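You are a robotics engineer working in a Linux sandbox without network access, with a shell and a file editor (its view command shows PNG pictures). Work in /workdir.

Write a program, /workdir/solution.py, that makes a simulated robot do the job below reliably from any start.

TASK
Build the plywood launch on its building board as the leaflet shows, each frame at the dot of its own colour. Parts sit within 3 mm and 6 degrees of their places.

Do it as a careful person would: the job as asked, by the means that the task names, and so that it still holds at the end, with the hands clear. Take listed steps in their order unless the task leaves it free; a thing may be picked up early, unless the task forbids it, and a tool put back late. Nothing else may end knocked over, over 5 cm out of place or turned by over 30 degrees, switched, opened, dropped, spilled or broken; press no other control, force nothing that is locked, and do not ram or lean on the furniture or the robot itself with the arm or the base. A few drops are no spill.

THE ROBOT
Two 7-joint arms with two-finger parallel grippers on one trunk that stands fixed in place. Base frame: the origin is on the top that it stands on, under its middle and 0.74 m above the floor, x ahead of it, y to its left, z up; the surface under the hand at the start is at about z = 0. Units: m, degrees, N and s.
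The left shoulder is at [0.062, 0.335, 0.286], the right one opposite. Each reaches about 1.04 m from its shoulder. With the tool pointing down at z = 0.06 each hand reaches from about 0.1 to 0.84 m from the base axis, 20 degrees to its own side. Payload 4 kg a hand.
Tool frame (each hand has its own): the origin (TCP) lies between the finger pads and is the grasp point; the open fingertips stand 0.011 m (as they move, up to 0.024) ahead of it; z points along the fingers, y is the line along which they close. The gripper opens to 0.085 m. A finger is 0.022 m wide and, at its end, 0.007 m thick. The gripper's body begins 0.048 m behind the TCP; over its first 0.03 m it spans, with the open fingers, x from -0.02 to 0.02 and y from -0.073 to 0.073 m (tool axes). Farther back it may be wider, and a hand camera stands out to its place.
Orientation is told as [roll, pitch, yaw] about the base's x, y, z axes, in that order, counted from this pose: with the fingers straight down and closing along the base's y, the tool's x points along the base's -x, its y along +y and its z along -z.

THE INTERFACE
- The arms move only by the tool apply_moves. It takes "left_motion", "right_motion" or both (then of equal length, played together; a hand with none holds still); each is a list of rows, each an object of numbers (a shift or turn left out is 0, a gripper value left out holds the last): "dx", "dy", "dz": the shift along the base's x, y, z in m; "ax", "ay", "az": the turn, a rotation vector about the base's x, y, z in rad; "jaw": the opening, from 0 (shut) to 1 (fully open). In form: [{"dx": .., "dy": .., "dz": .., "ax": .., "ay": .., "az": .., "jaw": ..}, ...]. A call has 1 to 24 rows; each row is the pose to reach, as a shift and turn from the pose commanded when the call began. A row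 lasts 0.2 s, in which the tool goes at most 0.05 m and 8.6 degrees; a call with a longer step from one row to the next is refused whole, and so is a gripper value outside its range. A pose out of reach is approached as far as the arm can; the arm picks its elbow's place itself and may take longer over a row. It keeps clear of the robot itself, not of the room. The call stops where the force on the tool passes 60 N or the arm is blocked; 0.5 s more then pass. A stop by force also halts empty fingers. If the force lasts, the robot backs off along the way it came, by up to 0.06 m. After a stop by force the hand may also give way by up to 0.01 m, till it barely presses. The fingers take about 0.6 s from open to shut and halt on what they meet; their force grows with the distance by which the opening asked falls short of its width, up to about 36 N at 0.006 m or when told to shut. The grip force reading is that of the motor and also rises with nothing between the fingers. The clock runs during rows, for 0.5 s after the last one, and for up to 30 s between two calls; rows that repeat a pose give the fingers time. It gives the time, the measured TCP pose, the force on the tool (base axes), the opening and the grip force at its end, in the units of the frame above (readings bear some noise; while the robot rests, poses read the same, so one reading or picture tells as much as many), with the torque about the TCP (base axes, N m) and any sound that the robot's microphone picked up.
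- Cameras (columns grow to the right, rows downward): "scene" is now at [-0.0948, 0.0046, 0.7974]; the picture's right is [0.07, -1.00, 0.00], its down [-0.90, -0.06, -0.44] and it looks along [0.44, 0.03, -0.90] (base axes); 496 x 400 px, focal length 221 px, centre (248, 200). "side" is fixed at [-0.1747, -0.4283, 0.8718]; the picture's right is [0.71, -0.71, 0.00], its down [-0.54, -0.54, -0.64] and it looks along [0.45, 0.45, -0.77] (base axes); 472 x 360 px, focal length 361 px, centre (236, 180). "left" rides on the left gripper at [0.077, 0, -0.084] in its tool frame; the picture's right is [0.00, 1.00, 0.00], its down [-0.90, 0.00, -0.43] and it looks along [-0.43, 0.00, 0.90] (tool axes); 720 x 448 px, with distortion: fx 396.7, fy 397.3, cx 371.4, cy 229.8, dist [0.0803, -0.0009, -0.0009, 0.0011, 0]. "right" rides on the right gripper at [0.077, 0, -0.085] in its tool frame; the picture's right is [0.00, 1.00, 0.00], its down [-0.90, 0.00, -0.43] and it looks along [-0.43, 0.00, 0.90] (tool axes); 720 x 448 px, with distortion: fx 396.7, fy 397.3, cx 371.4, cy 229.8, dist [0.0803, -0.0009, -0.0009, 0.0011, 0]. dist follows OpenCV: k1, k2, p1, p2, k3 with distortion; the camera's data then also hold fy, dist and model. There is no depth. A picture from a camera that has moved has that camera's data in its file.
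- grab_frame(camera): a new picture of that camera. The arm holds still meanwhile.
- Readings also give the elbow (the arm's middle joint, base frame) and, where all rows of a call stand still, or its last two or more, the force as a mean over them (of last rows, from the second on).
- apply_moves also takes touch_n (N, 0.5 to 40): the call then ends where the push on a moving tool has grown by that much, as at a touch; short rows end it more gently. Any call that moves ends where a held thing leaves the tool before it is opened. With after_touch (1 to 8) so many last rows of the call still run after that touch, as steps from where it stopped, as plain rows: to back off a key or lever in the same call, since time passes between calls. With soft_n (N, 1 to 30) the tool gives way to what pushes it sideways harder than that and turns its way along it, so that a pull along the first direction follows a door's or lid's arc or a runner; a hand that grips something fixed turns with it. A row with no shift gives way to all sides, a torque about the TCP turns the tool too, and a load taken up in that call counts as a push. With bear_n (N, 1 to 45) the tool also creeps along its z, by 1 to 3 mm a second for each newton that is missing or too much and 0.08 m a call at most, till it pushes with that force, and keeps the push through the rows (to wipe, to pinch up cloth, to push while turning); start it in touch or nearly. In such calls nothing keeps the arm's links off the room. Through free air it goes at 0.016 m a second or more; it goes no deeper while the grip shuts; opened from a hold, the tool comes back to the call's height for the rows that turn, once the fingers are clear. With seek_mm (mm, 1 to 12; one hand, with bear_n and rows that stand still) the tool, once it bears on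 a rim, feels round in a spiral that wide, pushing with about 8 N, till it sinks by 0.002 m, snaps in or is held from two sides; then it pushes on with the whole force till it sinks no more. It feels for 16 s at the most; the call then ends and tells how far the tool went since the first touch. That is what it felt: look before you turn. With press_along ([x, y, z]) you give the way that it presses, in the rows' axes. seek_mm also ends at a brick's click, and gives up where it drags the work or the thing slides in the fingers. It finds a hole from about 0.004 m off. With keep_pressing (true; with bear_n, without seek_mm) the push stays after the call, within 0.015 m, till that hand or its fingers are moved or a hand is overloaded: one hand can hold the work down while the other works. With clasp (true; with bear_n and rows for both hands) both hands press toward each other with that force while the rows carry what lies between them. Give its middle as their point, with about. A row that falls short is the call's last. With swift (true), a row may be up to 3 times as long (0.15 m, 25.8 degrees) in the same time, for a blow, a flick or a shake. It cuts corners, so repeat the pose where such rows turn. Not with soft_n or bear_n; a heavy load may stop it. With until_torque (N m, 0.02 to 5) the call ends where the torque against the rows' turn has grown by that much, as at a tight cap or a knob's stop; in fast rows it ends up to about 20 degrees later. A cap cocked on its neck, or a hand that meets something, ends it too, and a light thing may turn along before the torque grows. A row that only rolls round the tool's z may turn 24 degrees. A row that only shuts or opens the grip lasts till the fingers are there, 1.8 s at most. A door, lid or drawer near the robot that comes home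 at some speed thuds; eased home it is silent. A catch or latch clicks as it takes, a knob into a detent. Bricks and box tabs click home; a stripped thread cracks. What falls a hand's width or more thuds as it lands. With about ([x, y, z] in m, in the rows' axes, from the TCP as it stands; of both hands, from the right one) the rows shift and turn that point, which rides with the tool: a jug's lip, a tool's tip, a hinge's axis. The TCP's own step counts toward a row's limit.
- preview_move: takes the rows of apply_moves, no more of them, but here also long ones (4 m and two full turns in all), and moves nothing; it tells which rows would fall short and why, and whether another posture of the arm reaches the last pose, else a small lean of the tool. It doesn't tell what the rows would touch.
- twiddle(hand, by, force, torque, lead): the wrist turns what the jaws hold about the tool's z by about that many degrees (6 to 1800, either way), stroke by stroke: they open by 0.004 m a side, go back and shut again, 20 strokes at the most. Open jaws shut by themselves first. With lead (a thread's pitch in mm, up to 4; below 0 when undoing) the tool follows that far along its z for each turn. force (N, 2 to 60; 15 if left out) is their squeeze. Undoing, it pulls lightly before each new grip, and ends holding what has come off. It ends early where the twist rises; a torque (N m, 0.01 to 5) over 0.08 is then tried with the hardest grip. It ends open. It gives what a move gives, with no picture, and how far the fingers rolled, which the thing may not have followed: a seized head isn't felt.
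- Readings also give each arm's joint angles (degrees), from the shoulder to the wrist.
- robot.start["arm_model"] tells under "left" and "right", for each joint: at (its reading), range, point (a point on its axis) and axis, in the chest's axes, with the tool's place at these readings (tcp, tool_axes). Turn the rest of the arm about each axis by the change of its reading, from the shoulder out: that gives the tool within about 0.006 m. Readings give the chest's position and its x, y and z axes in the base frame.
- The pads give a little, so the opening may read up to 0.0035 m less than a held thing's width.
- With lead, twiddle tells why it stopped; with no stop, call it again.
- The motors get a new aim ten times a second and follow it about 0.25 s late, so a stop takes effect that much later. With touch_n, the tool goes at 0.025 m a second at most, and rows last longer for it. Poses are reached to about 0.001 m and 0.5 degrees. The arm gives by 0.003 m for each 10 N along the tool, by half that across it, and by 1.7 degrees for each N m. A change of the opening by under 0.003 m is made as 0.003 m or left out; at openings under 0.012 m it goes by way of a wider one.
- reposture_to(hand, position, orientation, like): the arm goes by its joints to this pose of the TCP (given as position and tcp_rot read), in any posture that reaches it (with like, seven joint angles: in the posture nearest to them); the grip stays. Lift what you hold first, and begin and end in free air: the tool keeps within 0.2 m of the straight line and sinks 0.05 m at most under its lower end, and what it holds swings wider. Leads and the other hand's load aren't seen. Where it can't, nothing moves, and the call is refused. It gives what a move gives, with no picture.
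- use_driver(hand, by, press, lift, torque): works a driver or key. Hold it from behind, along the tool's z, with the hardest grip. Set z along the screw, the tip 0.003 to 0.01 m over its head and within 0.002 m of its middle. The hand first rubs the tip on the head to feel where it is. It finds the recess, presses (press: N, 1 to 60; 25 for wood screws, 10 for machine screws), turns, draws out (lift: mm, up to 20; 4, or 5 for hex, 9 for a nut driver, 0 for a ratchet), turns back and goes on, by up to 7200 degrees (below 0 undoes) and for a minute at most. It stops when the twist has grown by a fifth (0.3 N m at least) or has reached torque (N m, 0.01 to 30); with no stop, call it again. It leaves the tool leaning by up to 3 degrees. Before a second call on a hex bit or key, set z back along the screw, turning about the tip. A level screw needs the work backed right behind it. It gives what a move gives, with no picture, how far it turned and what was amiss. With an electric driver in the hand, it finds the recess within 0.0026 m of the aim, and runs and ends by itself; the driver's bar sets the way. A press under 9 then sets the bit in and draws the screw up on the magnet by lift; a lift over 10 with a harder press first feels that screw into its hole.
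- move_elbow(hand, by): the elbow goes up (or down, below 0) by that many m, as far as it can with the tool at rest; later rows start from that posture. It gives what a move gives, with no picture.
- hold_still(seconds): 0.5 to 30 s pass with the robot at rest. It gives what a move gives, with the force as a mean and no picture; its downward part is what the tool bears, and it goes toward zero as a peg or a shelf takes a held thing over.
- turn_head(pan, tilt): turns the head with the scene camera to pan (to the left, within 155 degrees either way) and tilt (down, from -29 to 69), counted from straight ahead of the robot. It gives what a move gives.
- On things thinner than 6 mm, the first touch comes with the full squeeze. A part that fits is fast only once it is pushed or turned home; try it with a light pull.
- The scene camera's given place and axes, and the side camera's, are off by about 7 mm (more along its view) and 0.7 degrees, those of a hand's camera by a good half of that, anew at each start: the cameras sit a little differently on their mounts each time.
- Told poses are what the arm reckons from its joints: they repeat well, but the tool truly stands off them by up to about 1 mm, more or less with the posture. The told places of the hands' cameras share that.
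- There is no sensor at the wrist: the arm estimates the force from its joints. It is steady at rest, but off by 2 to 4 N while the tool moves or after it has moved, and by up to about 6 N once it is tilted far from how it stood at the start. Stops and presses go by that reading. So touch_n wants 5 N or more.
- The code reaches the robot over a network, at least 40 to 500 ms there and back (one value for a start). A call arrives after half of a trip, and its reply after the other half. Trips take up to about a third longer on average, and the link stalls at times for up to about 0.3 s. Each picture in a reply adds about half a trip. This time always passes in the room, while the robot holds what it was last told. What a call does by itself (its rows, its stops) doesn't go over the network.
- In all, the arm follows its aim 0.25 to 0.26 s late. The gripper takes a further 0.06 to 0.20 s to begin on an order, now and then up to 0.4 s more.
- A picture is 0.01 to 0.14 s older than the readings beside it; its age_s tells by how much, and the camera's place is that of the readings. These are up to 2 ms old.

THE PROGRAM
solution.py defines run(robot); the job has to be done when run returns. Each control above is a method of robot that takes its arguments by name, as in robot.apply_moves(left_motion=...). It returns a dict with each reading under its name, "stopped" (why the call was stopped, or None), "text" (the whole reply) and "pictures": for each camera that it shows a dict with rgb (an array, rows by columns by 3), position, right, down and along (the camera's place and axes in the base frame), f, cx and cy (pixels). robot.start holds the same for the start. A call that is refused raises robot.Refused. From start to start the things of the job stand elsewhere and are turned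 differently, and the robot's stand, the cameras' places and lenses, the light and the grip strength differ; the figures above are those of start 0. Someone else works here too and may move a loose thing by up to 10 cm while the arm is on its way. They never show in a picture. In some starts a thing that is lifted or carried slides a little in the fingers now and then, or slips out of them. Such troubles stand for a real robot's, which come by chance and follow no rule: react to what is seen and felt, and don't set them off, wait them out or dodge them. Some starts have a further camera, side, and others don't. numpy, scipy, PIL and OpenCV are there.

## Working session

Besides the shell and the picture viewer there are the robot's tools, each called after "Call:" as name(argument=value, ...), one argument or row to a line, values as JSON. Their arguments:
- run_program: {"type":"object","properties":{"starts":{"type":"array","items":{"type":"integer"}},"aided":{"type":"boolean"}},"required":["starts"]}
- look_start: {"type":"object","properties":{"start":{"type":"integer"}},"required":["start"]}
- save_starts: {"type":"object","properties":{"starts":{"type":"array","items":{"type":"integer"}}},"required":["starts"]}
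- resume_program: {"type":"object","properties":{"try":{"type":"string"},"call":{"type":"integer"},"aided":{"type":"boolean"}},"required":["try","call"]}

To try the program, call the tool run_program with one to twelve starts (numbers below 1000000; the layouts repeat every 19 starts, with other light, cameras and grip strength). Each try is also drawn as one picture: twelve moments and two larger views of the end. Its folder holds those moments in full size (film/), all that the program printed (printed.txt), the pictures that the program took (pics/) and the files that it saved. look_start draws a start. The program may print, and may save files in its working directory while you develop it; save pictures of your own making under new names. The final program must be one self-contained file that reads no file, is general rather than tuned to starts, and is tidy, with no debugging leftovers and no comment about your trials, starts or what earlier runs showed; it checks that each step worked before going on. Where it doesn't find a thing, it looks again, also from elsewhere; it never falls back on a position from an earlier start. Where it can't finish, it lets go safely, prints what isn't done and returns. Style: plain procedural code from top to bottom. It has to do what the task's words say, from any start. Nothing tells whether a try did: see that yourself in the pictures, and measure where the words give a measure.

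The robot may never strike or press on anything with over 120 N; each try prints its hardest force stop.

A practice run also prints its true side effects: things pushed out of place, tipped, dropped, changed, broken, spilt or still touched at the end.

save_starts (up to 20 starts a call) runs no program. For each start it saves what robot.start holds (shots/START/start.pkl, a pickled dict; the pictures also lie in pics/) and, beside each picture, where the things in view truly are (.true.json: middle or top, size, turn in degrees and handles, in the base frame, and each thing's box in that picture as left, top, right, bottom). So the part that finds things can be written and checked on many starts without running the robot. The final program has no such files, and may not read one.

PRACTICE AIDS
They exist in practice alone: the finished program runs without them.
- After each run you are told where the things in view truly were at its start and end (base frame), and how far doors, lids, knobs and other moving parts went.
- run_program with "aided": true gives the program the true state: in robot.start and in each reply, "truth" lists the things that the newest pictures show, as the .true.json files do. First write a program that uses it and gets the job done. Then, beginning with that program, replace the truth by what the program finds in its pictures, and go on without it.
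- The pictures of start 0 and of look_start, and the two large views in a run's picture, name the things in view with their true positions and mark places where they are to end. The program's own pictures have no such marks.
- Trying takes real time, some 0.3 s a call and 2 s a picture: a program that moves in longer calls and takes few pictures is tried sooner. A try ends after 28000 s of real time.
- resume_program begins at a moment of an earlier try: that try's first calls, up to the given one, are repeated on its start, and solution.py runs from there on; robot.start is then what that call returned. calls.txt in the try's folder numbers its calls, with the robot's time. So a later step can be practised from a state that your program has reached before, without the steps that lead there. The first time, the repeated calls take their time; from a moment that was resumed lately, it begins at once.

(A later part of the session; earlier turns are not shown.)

```bash
cd /workdir && cat p8_pick.py
```

```text
# ---------------------------------------------------------------- choosing a grip

HOVER = 0.06


def usual_grips(kind):
    """(Cost, the tool's pose in the part's frame, width) of the best ways to grip a part that stands upright."""
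    for x, y, z, yaw, width, cost in GRIPS[kind]:
        for turned in range(0, 360, 30) if yaw is None else (yaw, yaw + 180):
            for lean in (0, 15, -15, 30, -30, 45, -45):
                sine = np.sin(np.radians(lean))
                tip = shift(x * MM, y * MM, z * MM + 0.011 * abs(sine)) @ turn("z", turned) @ shift(-0.008 * sine)
                yield cost, tip @ turn("y", lean) @ TOOL_DOWN @ shift(z=-fingertip(width * MM)), width * MM


def pinch_grips(kind, axis, low, high, taper=0.01, slant=0):
    """The same for the ways to pinch a pair of faces, from any side; those that the pads cover well cost least."""
    skin, k, width = carry(turn("y", -slant), SHAPES[kind]["skin"]), "xyz".index(axis), (high - low) * MM
    one, two = [skin[abs(skin[:, k] / MM - level) < 0.51 * taper] for level in (low + taper / 2, high - taper / 2)]
    if width > FULL_OPENING - 0.0079 or not len(two):
        return
    contact = one[cdist(np.delete(one, k, 1), np.delete(two, k, 1)).min(1) < 0.0035]
    across = pose(np.eye(3)[k] * (low + high) / 2 * MM) @ (turn("z", 90), np.eye(4), turn("x", 90))[k]
    spins = [turn("y", slant) @ turn("z", spin) for spin in range(0, 180, 20 if FITS[kind][0] == 0 and axis == "y" else 180)]
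    for T in [across @ turn("y", angle) @ turn("z", flip) for angle in range(0, 360, 15) for flip in (0, 180)]:
        u, _, v = carry(inv(T), contact).T
        lever = carry(inv(T), skin.mean(0))[[0, 2]]
        for offset in np.linspace(u.min() - 0.006, u.max() + 0.006, 11):
            strip = 0.011 - abs(u - offset)
            for tip in v[strip > 0].min(initial=1) + np.array([3.3, 4, 4.7, 6, 9, 14]) * MM:
                inside = np.minimum(strip, tip - v)
                if 0.0028 < inside.max() and tip < 1:
                    covered = np.c_[u, v][inside > 0]
                    cost = 2.2 + 0.008 / (inside.max() - 0.0016) + 0.01 / (length(np.ptp(covered, axis=0)) + 0.002) + 20 * length(covered.mean(0) - lever)
                    for spin in spins:
                        yield cost, spin @ T @ shift(offset, 0, tip - fingertip(width)), width


@functools.cache
def grips_of(kind):
    grips = list(usual_grips(kind)) + [grip for faces in PINCHES[kind] for grip in pinch_grips(kind, *faces)]
    return [np.array(column) for column in zip(*grips)]


def ranked_grips(kind, T, steepest, shuffle):
    """(Cost, grip, width) of the grips that come down on a part at this pose, cheapest first, the pinches somewhat shuffled."""
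    costs, grips, widths = grips_of(kind)
    leans = 180 - tilt(T @ grips)
    order = np.argsort(costs + leans / 30 + (costs > 2) * np.random.default_rng(0).uniform(0, shuffle, len(costs)))
    for k in order[leans[order] < steepest]:
        if bench_room(T @ grips[k], widths[k]) > 0.0012 and hand_room(grips[k], widths[k], SHAPES[kind]["skin"], 0) > -0.4 * MM:
            yield costs[k] + leans[k] / 30, grips[k], widths[k]


def jaw_room(tool, width, points):
    """The opening at which the fingers best pass a part of this width, and what its lack of room costs."""
    best, shut = (np.inf, None), hand_room(tool, width, points)
    for gap, cost in ((0.008, 0), (0.0055, 0.3), (0.004, 0.6), (0.0025, 1.4), (0.0016, 8)):
        if shut > 0.0003 and cost < best[0]:
            wide = min(width + 2 * gap, FULL_OPENING)
            room = min(hand_room(tool, wide, points), shut)
            if room > 0.0003:
                best = min(best, (cost + 500 * max(0.005 - room, 0) + 8 * (room < 0.0012), wide))
    return best[::-1]


def cloud_near(T, thing):
    """Points of all other things near a part at this pose. The board and the racks are lowered, as fingertips may graze them."""
    points = np.r_[cloud(cell["fixtures"]) - 0.002 * UP, cloud(known_things(thing))]
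    return points[length(points - T[:3, 3]) < 0.26]


def seat_of(thing):
    """Where a part is to go, as the part under it stands."""
    for host in cell["things"]:
        if host["kind"] == FITS[thing["kind"]][3] and host["home"]:
            return host["pose"] @ inv(host["seat"]) @ thing["seat"]
    return cell["board"] @ thing["seat"]


def plan_seat(hand, thing, in_hand, width):
    """The best way to put a part that is held so in its place: (cost, the part's pose, the opening to let go, posture)."""
    period, lean, best = FITS[thing["kind"]][0], 180 - tilt(in_hand), (np.inf, None, None, None)
    if lean > 55:
        return best
    seat, points = seat_of(thing), cloud_near(seat_of(thing), thing)
    for yaw in range(0, 360, period or 30):
        tool = seat @ turn("z", yaw) @ inv(in_hand)
        wide, cost = jaw_room(tool, width, points)
        cost += lean / 30
        if period == 0:  # The other hand's camera is to see a small, round part between the fingers.
            cost += 2 * (unit(shoulder(other(hand)) * [1, 1, 0] - seat[:3, 3]) @ tool[:3, 1]) ** 2
        if cost < best[0]:
            angles, strain = best_posture(hand, [shift(z=HOVER) @ tool, tool], load_with(wide, thing["kind"], in_hand), alone(hand))
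            if cost + strain < best[0]:
                best = (cost + strain, seat @ turn("z", yaw), wide, angles)
    return best


def seating_grips(thing):
    """(Cost, grip, width) of a choice of the grips that have room where the part is fitted."""
    seat, points, grips = seat_of(thing), cloud_near(seat_of(thing), thing), []
    for cost, grip, width in ranked_grips(thing["kind"], seat, 50, 4):
        tight = min(jaw_room(seat @ turn("z", yaw) @ grip, width, points)[1] for yaw in range(0, 360, FITS[thing["kind"]][0] or 180))
        if tight < np.inf:
            grips.append((cost + tight + (180 - tilt(grip)) / 30, grip, width))
        if len(grips) == 300:
            break
    return sorted(grips, key=lambda grip: grip[0])


def partners(grips, first, first_width, needed=0.003):
    """(Cost, grip, width) of those of the grips with which a second hand can come in and the first can then leave."""
    wider = 2 * HANDOVER_GAP
    for cost, grip, width in grips:
        stages = [(first, first_width, grip @ shift(z=-back), width + wider) for back in (0, 0.025, 0.06)]
        stages += [(grip, width, first @ shift(z=-back), first_width + wider) for back in (0, 0.025, 0.06)]
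        room = 0.008
        for a, a_width, b, b_width in stages + [(*stage[2:], *stage[:2]) for stage in stages]:
            if room > needed:
                room = hand_room(a, a_width, carry(b, hand_edges(round(b_width, 4))), room)
        if room > needed:
            yield cost + 400 * (0.008 - room), grip, width


def can_stand(kind, grip, width):
    """Whether a part that is gripped so can be stood upright on the mat."""
    return kind not in ("keel", "mast") and not kind.endswith("frame") and tilt(grip) > 130 and bench_room(grip, width) > 0.0012


def way_to(tool):
    """The tool's poses on the way in to a grip and up from it."""
    return [tool @ shift(z=-0.08), tool, shift(z=HOVER) @ tool, shift(z=HOVER + 0.03) @ tool]


def plan_grip(thing, to_seat):
    """The best (hand, grip, width, opening) to take a part; if to_seat, counting the way on to its place."""
    kind, points, best, spare = thing["kind"], cloud_near(thing["pose"], thing), (np.inf, None), 60
    second_grips = functools.cache(lambda: seating_grips(thing))
    _, usual, across = next(usual_grips(kind))
    has_place = functools.cache(lambda hand: bool(plan_aside(hand, kind, inv(usual), across, np.eye(4))))

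    def onward(hand, grip, width, limit):
        if not to_seat:
            return 10 * (not can_stand(kind, grip, width)) + 10 * (not has_place(hand))
        straight = plan_seat(hand, thing, inv(grip), width)[0]
        if straight < np.inf or limit < 6:
            return straight
        return 9 if can_stand(kind, grip, width) else 6 + next(partners(second_grips(), grip, width), [24])[0]

    for cost, grip, width in ranked_grips(kind, thing["pose"], 60, 2):
        if cost + 0.3 > best[0] or spare < 0:
            break
        tool = thing["pose"] @ grip
        wide, tight = jaw_room(tool, width, points)
        for hand in HANDS:
            total = cost + tight + thing["failed"].count((hand, round(heading(tool) / 30))) * 3
            if total < best[0]:
                total += best_posture(hand, way_to(tool), load_with(wide), alone(hand))[1]
            if total < best[0]:
                total += onward(hand, grip, width, best[0] - total)
                spare -= 1 if best[0] < 25 else 0.2
            if total < best[0]:
                best = (total, (hand, grip, width, wide))
    if best[1]:  # DEV
        note("grip", kind, best[1][0], "cost %.1f" % best[0], brief(best[1][1] @ TOOL_DOWN), "w %.1f %.1f" % (best[1][2] / MM, best[1][3] / MM))  # DEV
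    return best[1]


# ---------------------------------------------------------------- making room about a part

def pushes(thing, own, points):
    """(Cost, bearing, offset from the middle, distance) of the pushes that a lying part can follow.

    Those cost least that leave it where the fingers have room to grip it, on level ground, far from the walls and the robot."""
    heights, centre, spread = relief(obstacles(thing), 0.002, 0), pose(own.mean(0)), own[:, :2].var(0).sum()
    about = np.concatenate([own[::len(own) // 60] + carry(turn("z", yaw), (gap, 0, 0)) for yaw in range(0, 360, 45) for gap in (0.008, 0.018)])
    grips = list(ranked_grips(thing["kind"], thing["pose"], 50, 4))
    grips = [grips[k] for k in np.unique((np.linspace(0, 1, 50, endpoint=False) ** 2 * len(grips)).astype(int)) if grips]
    x, y = np.linalg.eigh(np.cov(own[:, :2].T))[1][:, 1]
    bearings = np.r_[np.degrees(np.arctan2(y, x)) + np.arange(0, 360, 22.5), heading(cell["board"]) + np.arange(0, 360, 90)]

    def sunk(places):
        return ((places[:, 2] < heights(places) - 0.002) | (to_furniture(places) < -0.005)).sum()

    def fits(tool, width):
        return to_furniture(carry(tool, hand_corners(width))).min() > 0.012 and hand_room(tool, width, points, 0.002) > 0.0015

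    for bearing, part in itertools.product(bearings, (0, 0.2, -0.2, 0.4, -0.4)):
        ahead, across, _ = turn("z", bearing)[:3, :3].T
        aside = part * np.ptp(own @ across)
        for k, distance in enumerate(np.arange(0.004, 0.11 if part else 0.25, 0.004)):
            rate = distance / (spread + aside ** 2)
            moved = centre @ pose(rate * spread * ahead) @ turn("z", -np.degrees(rate * aside)) @ inv(centre)
            if abs(rate * aside) > 0.8 or sunk(carry(moved, own)) > 1.2 * sunk(own) + 2:
                break
            if k in (1, 3, 6, 10, 15, 20, 26, 36, 48, 61):
                near = carry(moved, about)
                walls = np.minimum(to_furniture(near), np.minimum(*[to_robot(near, hand, alone(hand)) for hand in HANDS]))
                rise = heights(near) - np.median(heights(carry(moved, own)))
                cramped = np.mean((rise > 0.002) + 0.2 * (rise < -0.002) + np.clip(1 - walls / 0.12, 0, 2))
                free = sum(fits(moved @ thing["pose"] @ grip, min(width + 0.008, FULL_OPENING)) for _, grip, width in grips)
                yield 20 * cramped + 12 / (1 + free / 2) + 10 * distance + 4 * abs(part), bearing, aside, distance


def free_run(tool, points, ahead):
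    """How far the shut hand can go from this pose in a direction before it meets one of the points."""
    sides = hand_boxes(0).reshape(-1, 3, 2) * MM
    crossings = (carry(inv(tool), points)[:, None, :, None] - sides) / (ahead @ tool[:3, :3] + 1e-9)[:, None]
    enter, leave = crossings.min(3).max(2), crossings.max(3).min(2)
    return enter[(enter < leave) & (leave > 0)].min(initial=1)


def pushing_poses(own, points, bearing, aside):
    """(Cost, pose) at which the shut fingers can come down among the points, right behind a part, to push it on this bearing."""
    ahead, across, _ = turn("z", bearing)[:3, :3].T
    for lean, yaw, off in itertools.product((0, 25, -25, 45, -45), (0, 90, 180, 270), [np.sign(aside)] if aside else (0, 1, -1, 1.8, -1.8)):
        tips = upright((own.mean(0) + aside * across - 0.3 * ahead) * [1, 1, 0], bearing + yaw, lean)
        corners = carry(tips, hand_corners(0))
        lowest = corners[corners[:, 2] < corners[:, 2].min() + 0.0005].mean(0)
        tips = pose(tips[:3, 3] * [1, 1, 0] - lowest + 0.005 * off * across) @ tips
        for height in np.arange(own[:, 2].min() + 0.0005, own[:, 2].max() - 0.002, 0.004)[:8]:
            run, higher = [free_run(shift(z=height + rise) @ tips, own[::len(own) // 400 + 1], ahead) for rise in (0, 0.0025)]
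            tool = pose(height * UP + (run - 0.003) * ahead) @ tips
            if higher < min(run + 0.012, 0.6) and hand_room(tool, 0, points) > 0.001 and free_run(tool @ shift(z=-0.06), own, tool[:3, 2]) > 0.06:
                yield abs(lean) / 20 + abs(off) / 4 + 100 * (height - own[:, 2].min()), tool
                break


def plan_push(thing):
    """The hand, its pose, its posture and the shift that best bring a part into the open; somewhat shuffled from try to try."""
    points, own = cloud_near(thing["pose"], thing), carry(thing["pose"], SHAPES[thing["kind"]]["skin"])
    poses, random = functools.cache(lambda *line: list(pushing_poses(own, points, *line))), np.random.default_rng(len(thing["failed"]))
    best = (np.inf,)
    for cost, bearing, aside, distance in sorted((cost + random.uniform(0, 2), *rest) for cost, *rest in pushes(thing, own, points)):
        way = carry(turn("z", bearing), (distance + 0.003, 0, 0))
        for more, tool in poses(bearing, aside) if cost < best[0] else ():
            path = [tool @ shift(z=-0.06), tool, pose(way / 2) @ tool, pose(way) @ tool, pose(way) @ tool @ shift(z=-0.06)]
            if cost + more < best[0] and all(hand_room(T, 0, points) > 0.001 for T in path) and free_run(tool, points, unit(way)) > length(way):
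                for hand in HANDS:
                    angles = best_posture(hand, path, load_with(0), alone(hand))[0]
                    if angles is not None:
                        best = (cost + more, hand, tool, angles, way)
                        DEV["push"] = (bearing, aside, distance)  # DEV
    return best[1:]


def push(thing, hand, tool, angles, way):
    """Pushes a part along with the shut fingers, gently."""
    note("shove", thing["kind"], hand, brief(inv(cell["board"]) @ tool @ TOOL_DOWN), np.round(cell["board"][:3, :3].T @ way * 1e3))  # DEV
    park(other(hand))
    set_opening(hand, 0)
    travel(hand, tool @ shift(z=-0.06), angles)
    lose_track(thing, pose(way) @ thing["pose"], True)
    if not move(hand, tool, 0.004, touch_n=10)["stopped"] or difference(tool_pose(hand), tool)[0] < 0.002:
        note("  touched", cell["reading"]["stopped"], brief(inv(tool) @ tool_pose(hand)), cell["reading"][hand + "_wrist_force"])  # DEV
< truncated 23 characters >(way) @ tool, 0.004, touch_n=14)
        note("  slid", cell["reading"]["stopped"], brief(inv(pose(way) @ tool) @ tool_pose(hand)), cell["reading"][hand + "_wrist_force"])  # DEV
        move(hand, pose(-0.002 * unit(way)) @ tool_pose(hand))
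    move_freely(hand, tool_pose(hand) @ shift(z=-0.06), 0.01)


def make_room(thing):
    """Gives the fingers room at a part that lies badly: by a push or, after that, by putting aside a part next to it. Tells whether it could."""
    def gap(near):
        return cdist(*[part_points(one["kind"], one["pose"], 300) for one in (thing, near)]).min()

    loose = [near for near in cell["things"] if near is not thing and not near["home"] and near["pose"] is not None and gap(near) < 0.03]
    near = next((near for near in sorted(loose, key=gap) if plan_grip(near, False)), None)
    pushing = not (near and "room" in thing["failed"]) and plan_push(thing)
    thing["failed"].append("room")
    if pushing:
        push(thing, *pushing)
    elif near:
        note("NEIGHBOUR aside", near["kind"])  # DEV
        put_aside(pick(near, to_seat=False))
        lose_track(thing, thing["pose"], True)
    return bool(pushing or near)


# ---------------------------------------------------------------- taking a part

def look_closely(hand, thing, views, part):
    """Adds a picture and gives the part's pose, fitted anew; it is Trouble if the part isn't where it was."""
    kind, screens, ranges = thing["kind"], obstacles(thing), part * thing["leeway"]
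    views.append(take_picture(hand))
    T, share = settle(kind, thing["pose"], views[-1:], screens, ranges)
    note("close", kind, round(share, 2), brief(inv(thing["pose"]) @ T), true_error(kind, T))  # DEV
    keep(views[-1], [(SHAPES[kind], T)], "close " + kind)  # DEV
    if share < 0.4:
        lose_track(thing, thing["pose"], thing["fallen"] or thing["tries"] > 2)
        raise Trouble(f"the {kind} isn't where it was")
    thing["pose"] = settle(kind, T, views, screens, ranges / 3)[0] if len(views) > 1 else T
    return thing["pose"]


def take(hand, kind, grip, width, wide, look):
    """Brings the open fingers in about a part, whose pose look() measures on the way, and shuts them on it."""
    depth = fingertip(width) - carry(inv(grip), SHAPES[kind]["points"])[:, 2].min()
    move_freely(hand, look(np.array([0.7, 1, 0.5, 1, 0.5, 1])) @ grip @ shift(z=-min(depth + 0.012, 0.05)))
    tool = look(0.4) @ grip
    move_freely(hand, tool @ shift(z=-min(depth + 0.004, 0.045)))
    for _ in range(3):
        if move(hand, tool, 0.005, touch_n=8)["stopped"] or difference(tool_pose(hand), tool)[0] < 0.0005:
            break
    note("down", cell["reading"]["stopped"], brief(inv(tool) @ tool_pose(hand)), cell["reading"][hand + "_wrist_force"])  # DEV
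    if difference(tool_pose(hand), tool)[0] > 0.0025:
        raise Trouble(f"the fingers met something on the way to the {kind}")
    set_opening(hand, 0)
    note("shut", cell["reading"][hand + "_opening"], cell["reading"][hand + "_gripper_force"], cell["reading"][hand + "_wrist_force"])  # DEV
    if not holds(hand, width):
        set_opening(hand, wide)
        raise Trouble(f"the fingers missed the {kind}")


def hover_at(hand, tool, wide):
    """Brings the opened hand to before a grip."""
    park(other(hand))
    set_opening(hand, wide)
    travel(hand, tool @ shift(z=-0.08), best_posture(hand, way_to(tool), load_with(wide))[0])


def way_out(thing, tool):
    """The shift after which a part that is held so can go straight up without taking along what lies over it."""
    others = [(model, T) for model, T in obstacles() if length(carry(T, model["skin"]) - tool[:3, 3]).min() < 0.3]
    points = np.r_[part_points(thing["kind"], tool @ thing["in hand"], 400), carry(tool, hand_edges(round(thing["width"], 4))[::2])]
    points = points + np.random.default_rng(0).uniform(-1.5, 1.5, points.shape) * MM
    points = points[~hidden(points, points, others)]

    def caught(way):
        legs = [hidden(points + way, points, others), hidden(points + way + 0.15 * UP, points + way, others), to_furniture(points + way) < 0]
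        return np.sum(legs) + 5 * way.any() + 100 * length(way)

    ways = [far * unit(carry(turn("z", yaw), (1, 0, rise))) for far in (0.006, 0.012, 0.024, 0.04) for rise in (0.15, 1) for yaw in range(0, 360, 30)]
    DEV["caught"] = caught  # DEV
    return min([np.zeros(3)] + ways * int(caught(np.zeros(3)) > 5), key=caught)


def pick(thing, to_seat=True):
    """Takes a part and lifts it clear; gives the hand that holds it."""
    choice = plan_grip(thing, to_seat)
    hopeless = thing["fallen"] and (choice is None or "room" not in (["room"] + thing["failed"])[-2:])
    hopeless = hopeless or force_slide(thing)  # DEV
    if hopeless and make_room(thing):
        raise Trouble(f"the {thing['kind']} lay badly, so room was made about it")
    if choice is None:
        lose_track(thing, thing["pose"], True)
        raise Trouble(f"no hand can get at the {thing['kind']}")
    hand, grip, width, wide = choice
    tool, views = thing["pose"] @ grip, list(thing["views"])
    thing["failed"].append((hand, round(heading(tool) / 30)))
    hover_at(hand, tool, wide)
    try:
        take(hand, thing["kind"], grip, width, wide, lambda part: look_closely(hand, thing, views, part))
    except Trouble:
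        move(hand, tool_pose(hand) @ shift(z=min(-0.08 - (inv(tool) @ tool_pose(hand))[2, 3], 0)))
        if thing["pose"] is not None:
            lose_track(thing, thing["pose"], True)
        raise
    thing.update({"width": width, "in hand": inv(grip), "pose": None})
    cell["held"][hand] = thing
    tool = tool_pose(hand)
    if thing["fallen"] or not to_seat:
        tool = pose(way_out(thing, tool)) @ tool
        note("way out", brief(inv(tool_pose(hand)) @ tool))  # DEV
        move(hand, tool, 0.004)
    move(hand, shift(z=0.024) @ tool, 0.008)
    move_freely(hand, shift(z=HOVER) @ tool)
    thing["failed"].pop()
    return hand


def fit_in_hand(hand, views, leeway):
    """Sets right how the part lies in the hand; tells whether the views show it there."""
    thing, tool = cell["held"][hand], tool_pose(hand)
    model, pads = SHAPES[thing["kind"]], tool @ shift(z=fingertip(thing["width"]) - 0.008)

    def place(x):
        return pads @ nudge(x) @ inv(pads) @ tool @ thing["in hand"]

    swing = leeway / max(length(carry(inv(pads) @ held_pose(hand), model["points"])).max(), 0.04)
    x, share, _ = fit([(view, model, place) for view in views], [leeway, 0.0015, leeway, 0.012, swing, 0.012],
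                      [leeway, 0.002, leeway, 0, swing, 0], obstacles())
    note("  held", np.round(x * 1e3, 1), round(share, 2), _, true_error(thing["kind"], place(x)))  # DEV
    for view in views:  # DEV
        keep(view, built() + [(model, place(x))], "held " + thing["kind"])  # DEV
    if share > 0.4:
        thing["in hand"] = inv(tool) @ place(x)
    return share > 0.4


def both_views():
    """A picture by each hand, in which the other hand may hide things."""
    views = [take_picture(hand) for hand in HANDS]
    for hand, view in zip(HANDS, views):
        view["screens"].append((hand_shape(opening(other(hand)), 15), tool_pose(other(hand))))
    return views


# ---------------------------------------------------------------- passing a part from hand to hand

HANDOVER_GAP = 0.005
HANDOVER_BACK = 0.13


def plan_meeting(hand, grip, width):
    """Where the hands best meet, low over the bench: the part's pose and the postures of the holding and the taking arm."""
    thing, taker, random = cell["held"][hand], other(hand), np.random.default_rng(0)
    grips = {hand: inv(thing["in hand"]), taker: grip}
    left, right = grips["left"][:3, 2], grips["right"][:3, 2]
    facing = Rotation.align_vectors([(0, -1, 0), -UP], unit(np.array([left - right, left + right + 0.01 * grip[:3, 0]])), weights=[10, 1])[0]
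    loads, heights, best = {hand: load_of(hand), taker: load_with(width + 2 * HANDOVER_GAP)}, skyline(), (np.inf,)
    for _ in range(80):
        turned = Rotation.from_rotvec(random.normal(0, [0.3, 0.6, 0.4]) * random.uniform(0.3, 1.3)) * facing
        place = np.array([random.uniform(0.3, 0.46), random.uniform(-0.3, 0.2), 0])
        T = pose(place, turned.as_matrix()) @ pose(-grip[:3, 3])
        riders = np.concatenate([carry(T @ grips[h] @ shift(z=-back), loads[h]) for h in HANDS for back in (0, HANDOVER_BACK)])
        for rise in (0.04, 0.08):
            goal = shift(z=(heights(riders) - riders[:, 2]).max() + rise) @ T
            cost = 8 * (goal @ grip)[2, 3] + 10 * heights(place)
            if cost + 0.6 < best[0] and to_furniture(riders + (goal - T)[:3, 3]).min() > 0.02:
                first, strain = best_posture(hand, [goal @ grips[hand], goal @ grips[hand] @ shift(z=-HANDOVER_BACK)], loads[hand], alone(hand))
                if cost + strain < best[0]:
                    second, more = best_posture(taker, [goal @ grip @ shift(z=-HANDOVER_BACK), goal @ grip], np.array([[0, 0, -0.2]]), [first])
                    if cost + strain + more < best[0] and arm_room(taker, second[None], loads[taker], [first])[0] > 0.01:
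                        best = (cost + strain + more, goal, first, second)
    return best[1:]


def hand_over(hand):
    """Passes the held part to the other hand, in a grip with which that one can fit it; tells whether there is such a grip."""
    thing, taker = cell["held"][hand], other(hand)
    options = itertools.islice(partners(seating_grips(thing), inv(thing["in hand"]), thing["width"]), 30)
    options = [(cost + plan_seat(taker, thing, inv(grip), width)[0], grip, width) for cost, grip, width in options]
    for cost, grip, width in sorted(options, key=lambda option: option[0])[:8]:
        meeting = plan_meeting(hand, grip, width) if cost < np.inf else ()
        if meeting:
            break
    else:
        return False

    def look(part):
        views = both_views()
        if not fit_in_hand(hand, views, 0.005 * np.max(part)) and not fit_in_hand(hand, views, 0.015):
            raise Trouble(f"the {thing['kind']} wasn't seen in the hand")
        if not any(partners([(0, grip, width)], inv(thing["in hand"]), thing["width"], 0.001)):
            raise Trouble(f"the {thing['kind']} has slid out of the other hand's reach")
        return held_pose(hand)

    T, first, second = meeting
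    note("meet", "%.1f" % cost, brief(grip @ TOOL_DOWN), width, brief(inv(cell["board"]) @ T), np.round(first), np.round(second))  # DEV
    wide, start, leaving = width + 2 * HANDOVER_GAP, T @ grip @ shift(z=-HANDOVER_BACK), taker
    park(taker)
    set_opening(taker, wide)
    travel(hand, T @ inv(thing["in hand"]), first)
    travel(taker, start, second)
    try:
        move_freely(taker, start @ shift(z=HANDOVER_BACK - 0.08))
        take(taker, thing["kind"], grip, width, wide, look)
        in_hand, loose, leaving = inv(tool_pose(taker)) @ held_pose(hand), thing["width"] + 2 * HANDOVER_GAP, hand
        thing.update({"width": width, "in hand": in_hand})
        cell["held"] = {taker: thing}
        set_opening(hand, loose)
    finally:
        move(leaving, tool_pose(leaving) @ shift(z=-0.03), 0.008)
        move(leaving, tool_pose(leaving) @ shift(z=-0.1 if leaving == hand else -0.04))
    park(hand)
    return True


# ---------------------------------------------------------------- putting a part aside

def over_board(thing):
    points = carry(inv(cell["board"]) @ thing["pose"], SHAPES[thing["kind"]]["points"])
    return (to_box(points, np.array([-0.03, -0.058, 0]), np.array([0.3, 0.058, 0.2])) < 0).any()


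def free_places(kind, rest):
    """(Cost, pose) at which a part, resting so, would be on the bare mat, those with room about them and in good reach first."""
    board, taken = cell["board"], np.ones((300, 300), np.uint8)
    taken[tuple((carry(inv(board), cloud(obstacles()))[:, :2] / 0.005 + 150).astype(int).clip(0, 299).T)] = 0
    room = cv2.distanceTransform(cv2.erode(taken, np.ones((2, 2))), cv2.DIST_L2, 5) * 0.005
    places = np.array([shift(x, y) @ turn("z", yaw) @ rest for x in np.arange(-0.36, 0.49, 0.03)
                       for y in np.arange(-0.15, 0.34, 0.03) for yaw in range(0, 360, 45)])
    points = part_points(kind, np.eye(4), 60) @ places[:, :3, :3].transpose(0, 2, 1) + places[:, None, :3, 3]
    spare = room[tuple(np.moveaxis((points[..., :2] / 0.005 + 150).astype(int).clip(0, 299), -1, 0))]
    points, places = carry(board, points), board @ places
    spare = functools.reduce(np.minimum, [spare, to_furniture(points) - 0.02] + [to_robot(points, hand) - 0.03 for hand in HANDS]).min(1)
    stretch = np.min([abs(length((points.mean(1) - shoulder(hand))[:, :2]) - 0.36) for hand in HANDS], 0)
    costs = 60 * np.maximum(0.05 - spare, 0) + 5 * stretch
    return [(costs[k], places[k]) for k in np.argsort(costs) if spare[k] > 0.012]


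def plan_aside(hand, kind, in_hand, width, rest):
    """The best place on the mat for a part that is held so: its pose there, the opening to let go, and the arm's posture."""
    points, best, places = cloud(obstacles()), (np.inf,), free_places(kind, rest)
    places = [(cost + 2 * length((T - tool_pose(hand))[:3, 3]), T) for cost, T in places if length(T[:3, 3] - shoulder(hand)) < 0.8]
    for cost, T in sorted(places, key=lambda place: place[0])[:500]:
        if cost + 0.5 < best[0]:
            tool = T @ inv(in_hand)
            wide, tight = jaw_room(tool, width, points)
            angles, strain = best_posture(hand, [shift(z=HOVER) @ tool, tool], load_with(width, kind, in_hand), alone(hand))
            if cost + tight + strain < best[0]:
                best = (cost + tight + strain, T, wide, angles)
    return best[1:]


def put_aside(hand):
    """Puts the held part on a free piece of the mat: upright where the grip allows, else as it hangs."""
    thing = cell["held"][hand]
    kind, in_hand, width = thing["kind"], thing["in hand"], thing["width"]
    park(other(hand))
    stood = can_stand(kind, inv(in_hand), width) and plan_aside(hand, kind, in_hand, width, np.eye(4))
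    place = stood or plan_aside(hand, kind, in_hand, width, shift(z=load_of(hand)[:, 2].max()) @ TOOL_DOWN @ in_hand)
    if not place:
        raise Trouble(f"there is no free place for the {kind}")
    T, wide, angles = place
    tool = T @ inv(in_hand)
    note("aside", kind, brief(inv(cell["board"]) @ T))  # DEV
    travel(hand, shift(z=HOVER) @ tool, angles)
    move_freely(hand, shift(z=0.012) @ tool)
    move(hand, shift(z=-0.005) @ tool, 0.001, touch_n=5)
    note("set down", cell["reading"]["stopped"], brief(inv(tool) @ tool_pose(hand)), cell["reading"][hand + "_wrist_force"])  # DEV
    note_pose(thing, T, leeway(kind))
    if thing["fallen"] or not stood:
        lose_track(thing, T, True)
    let_go(hand, wide)


def let_go(hand, wide):
    """Opens the fingers and takes the hand up."""
    del cell["held"][hand]
    set_opening(hand, wide)
    move_freely(hand, shift(z=HOVER) @ tool_pose(hand), 0.008)
```

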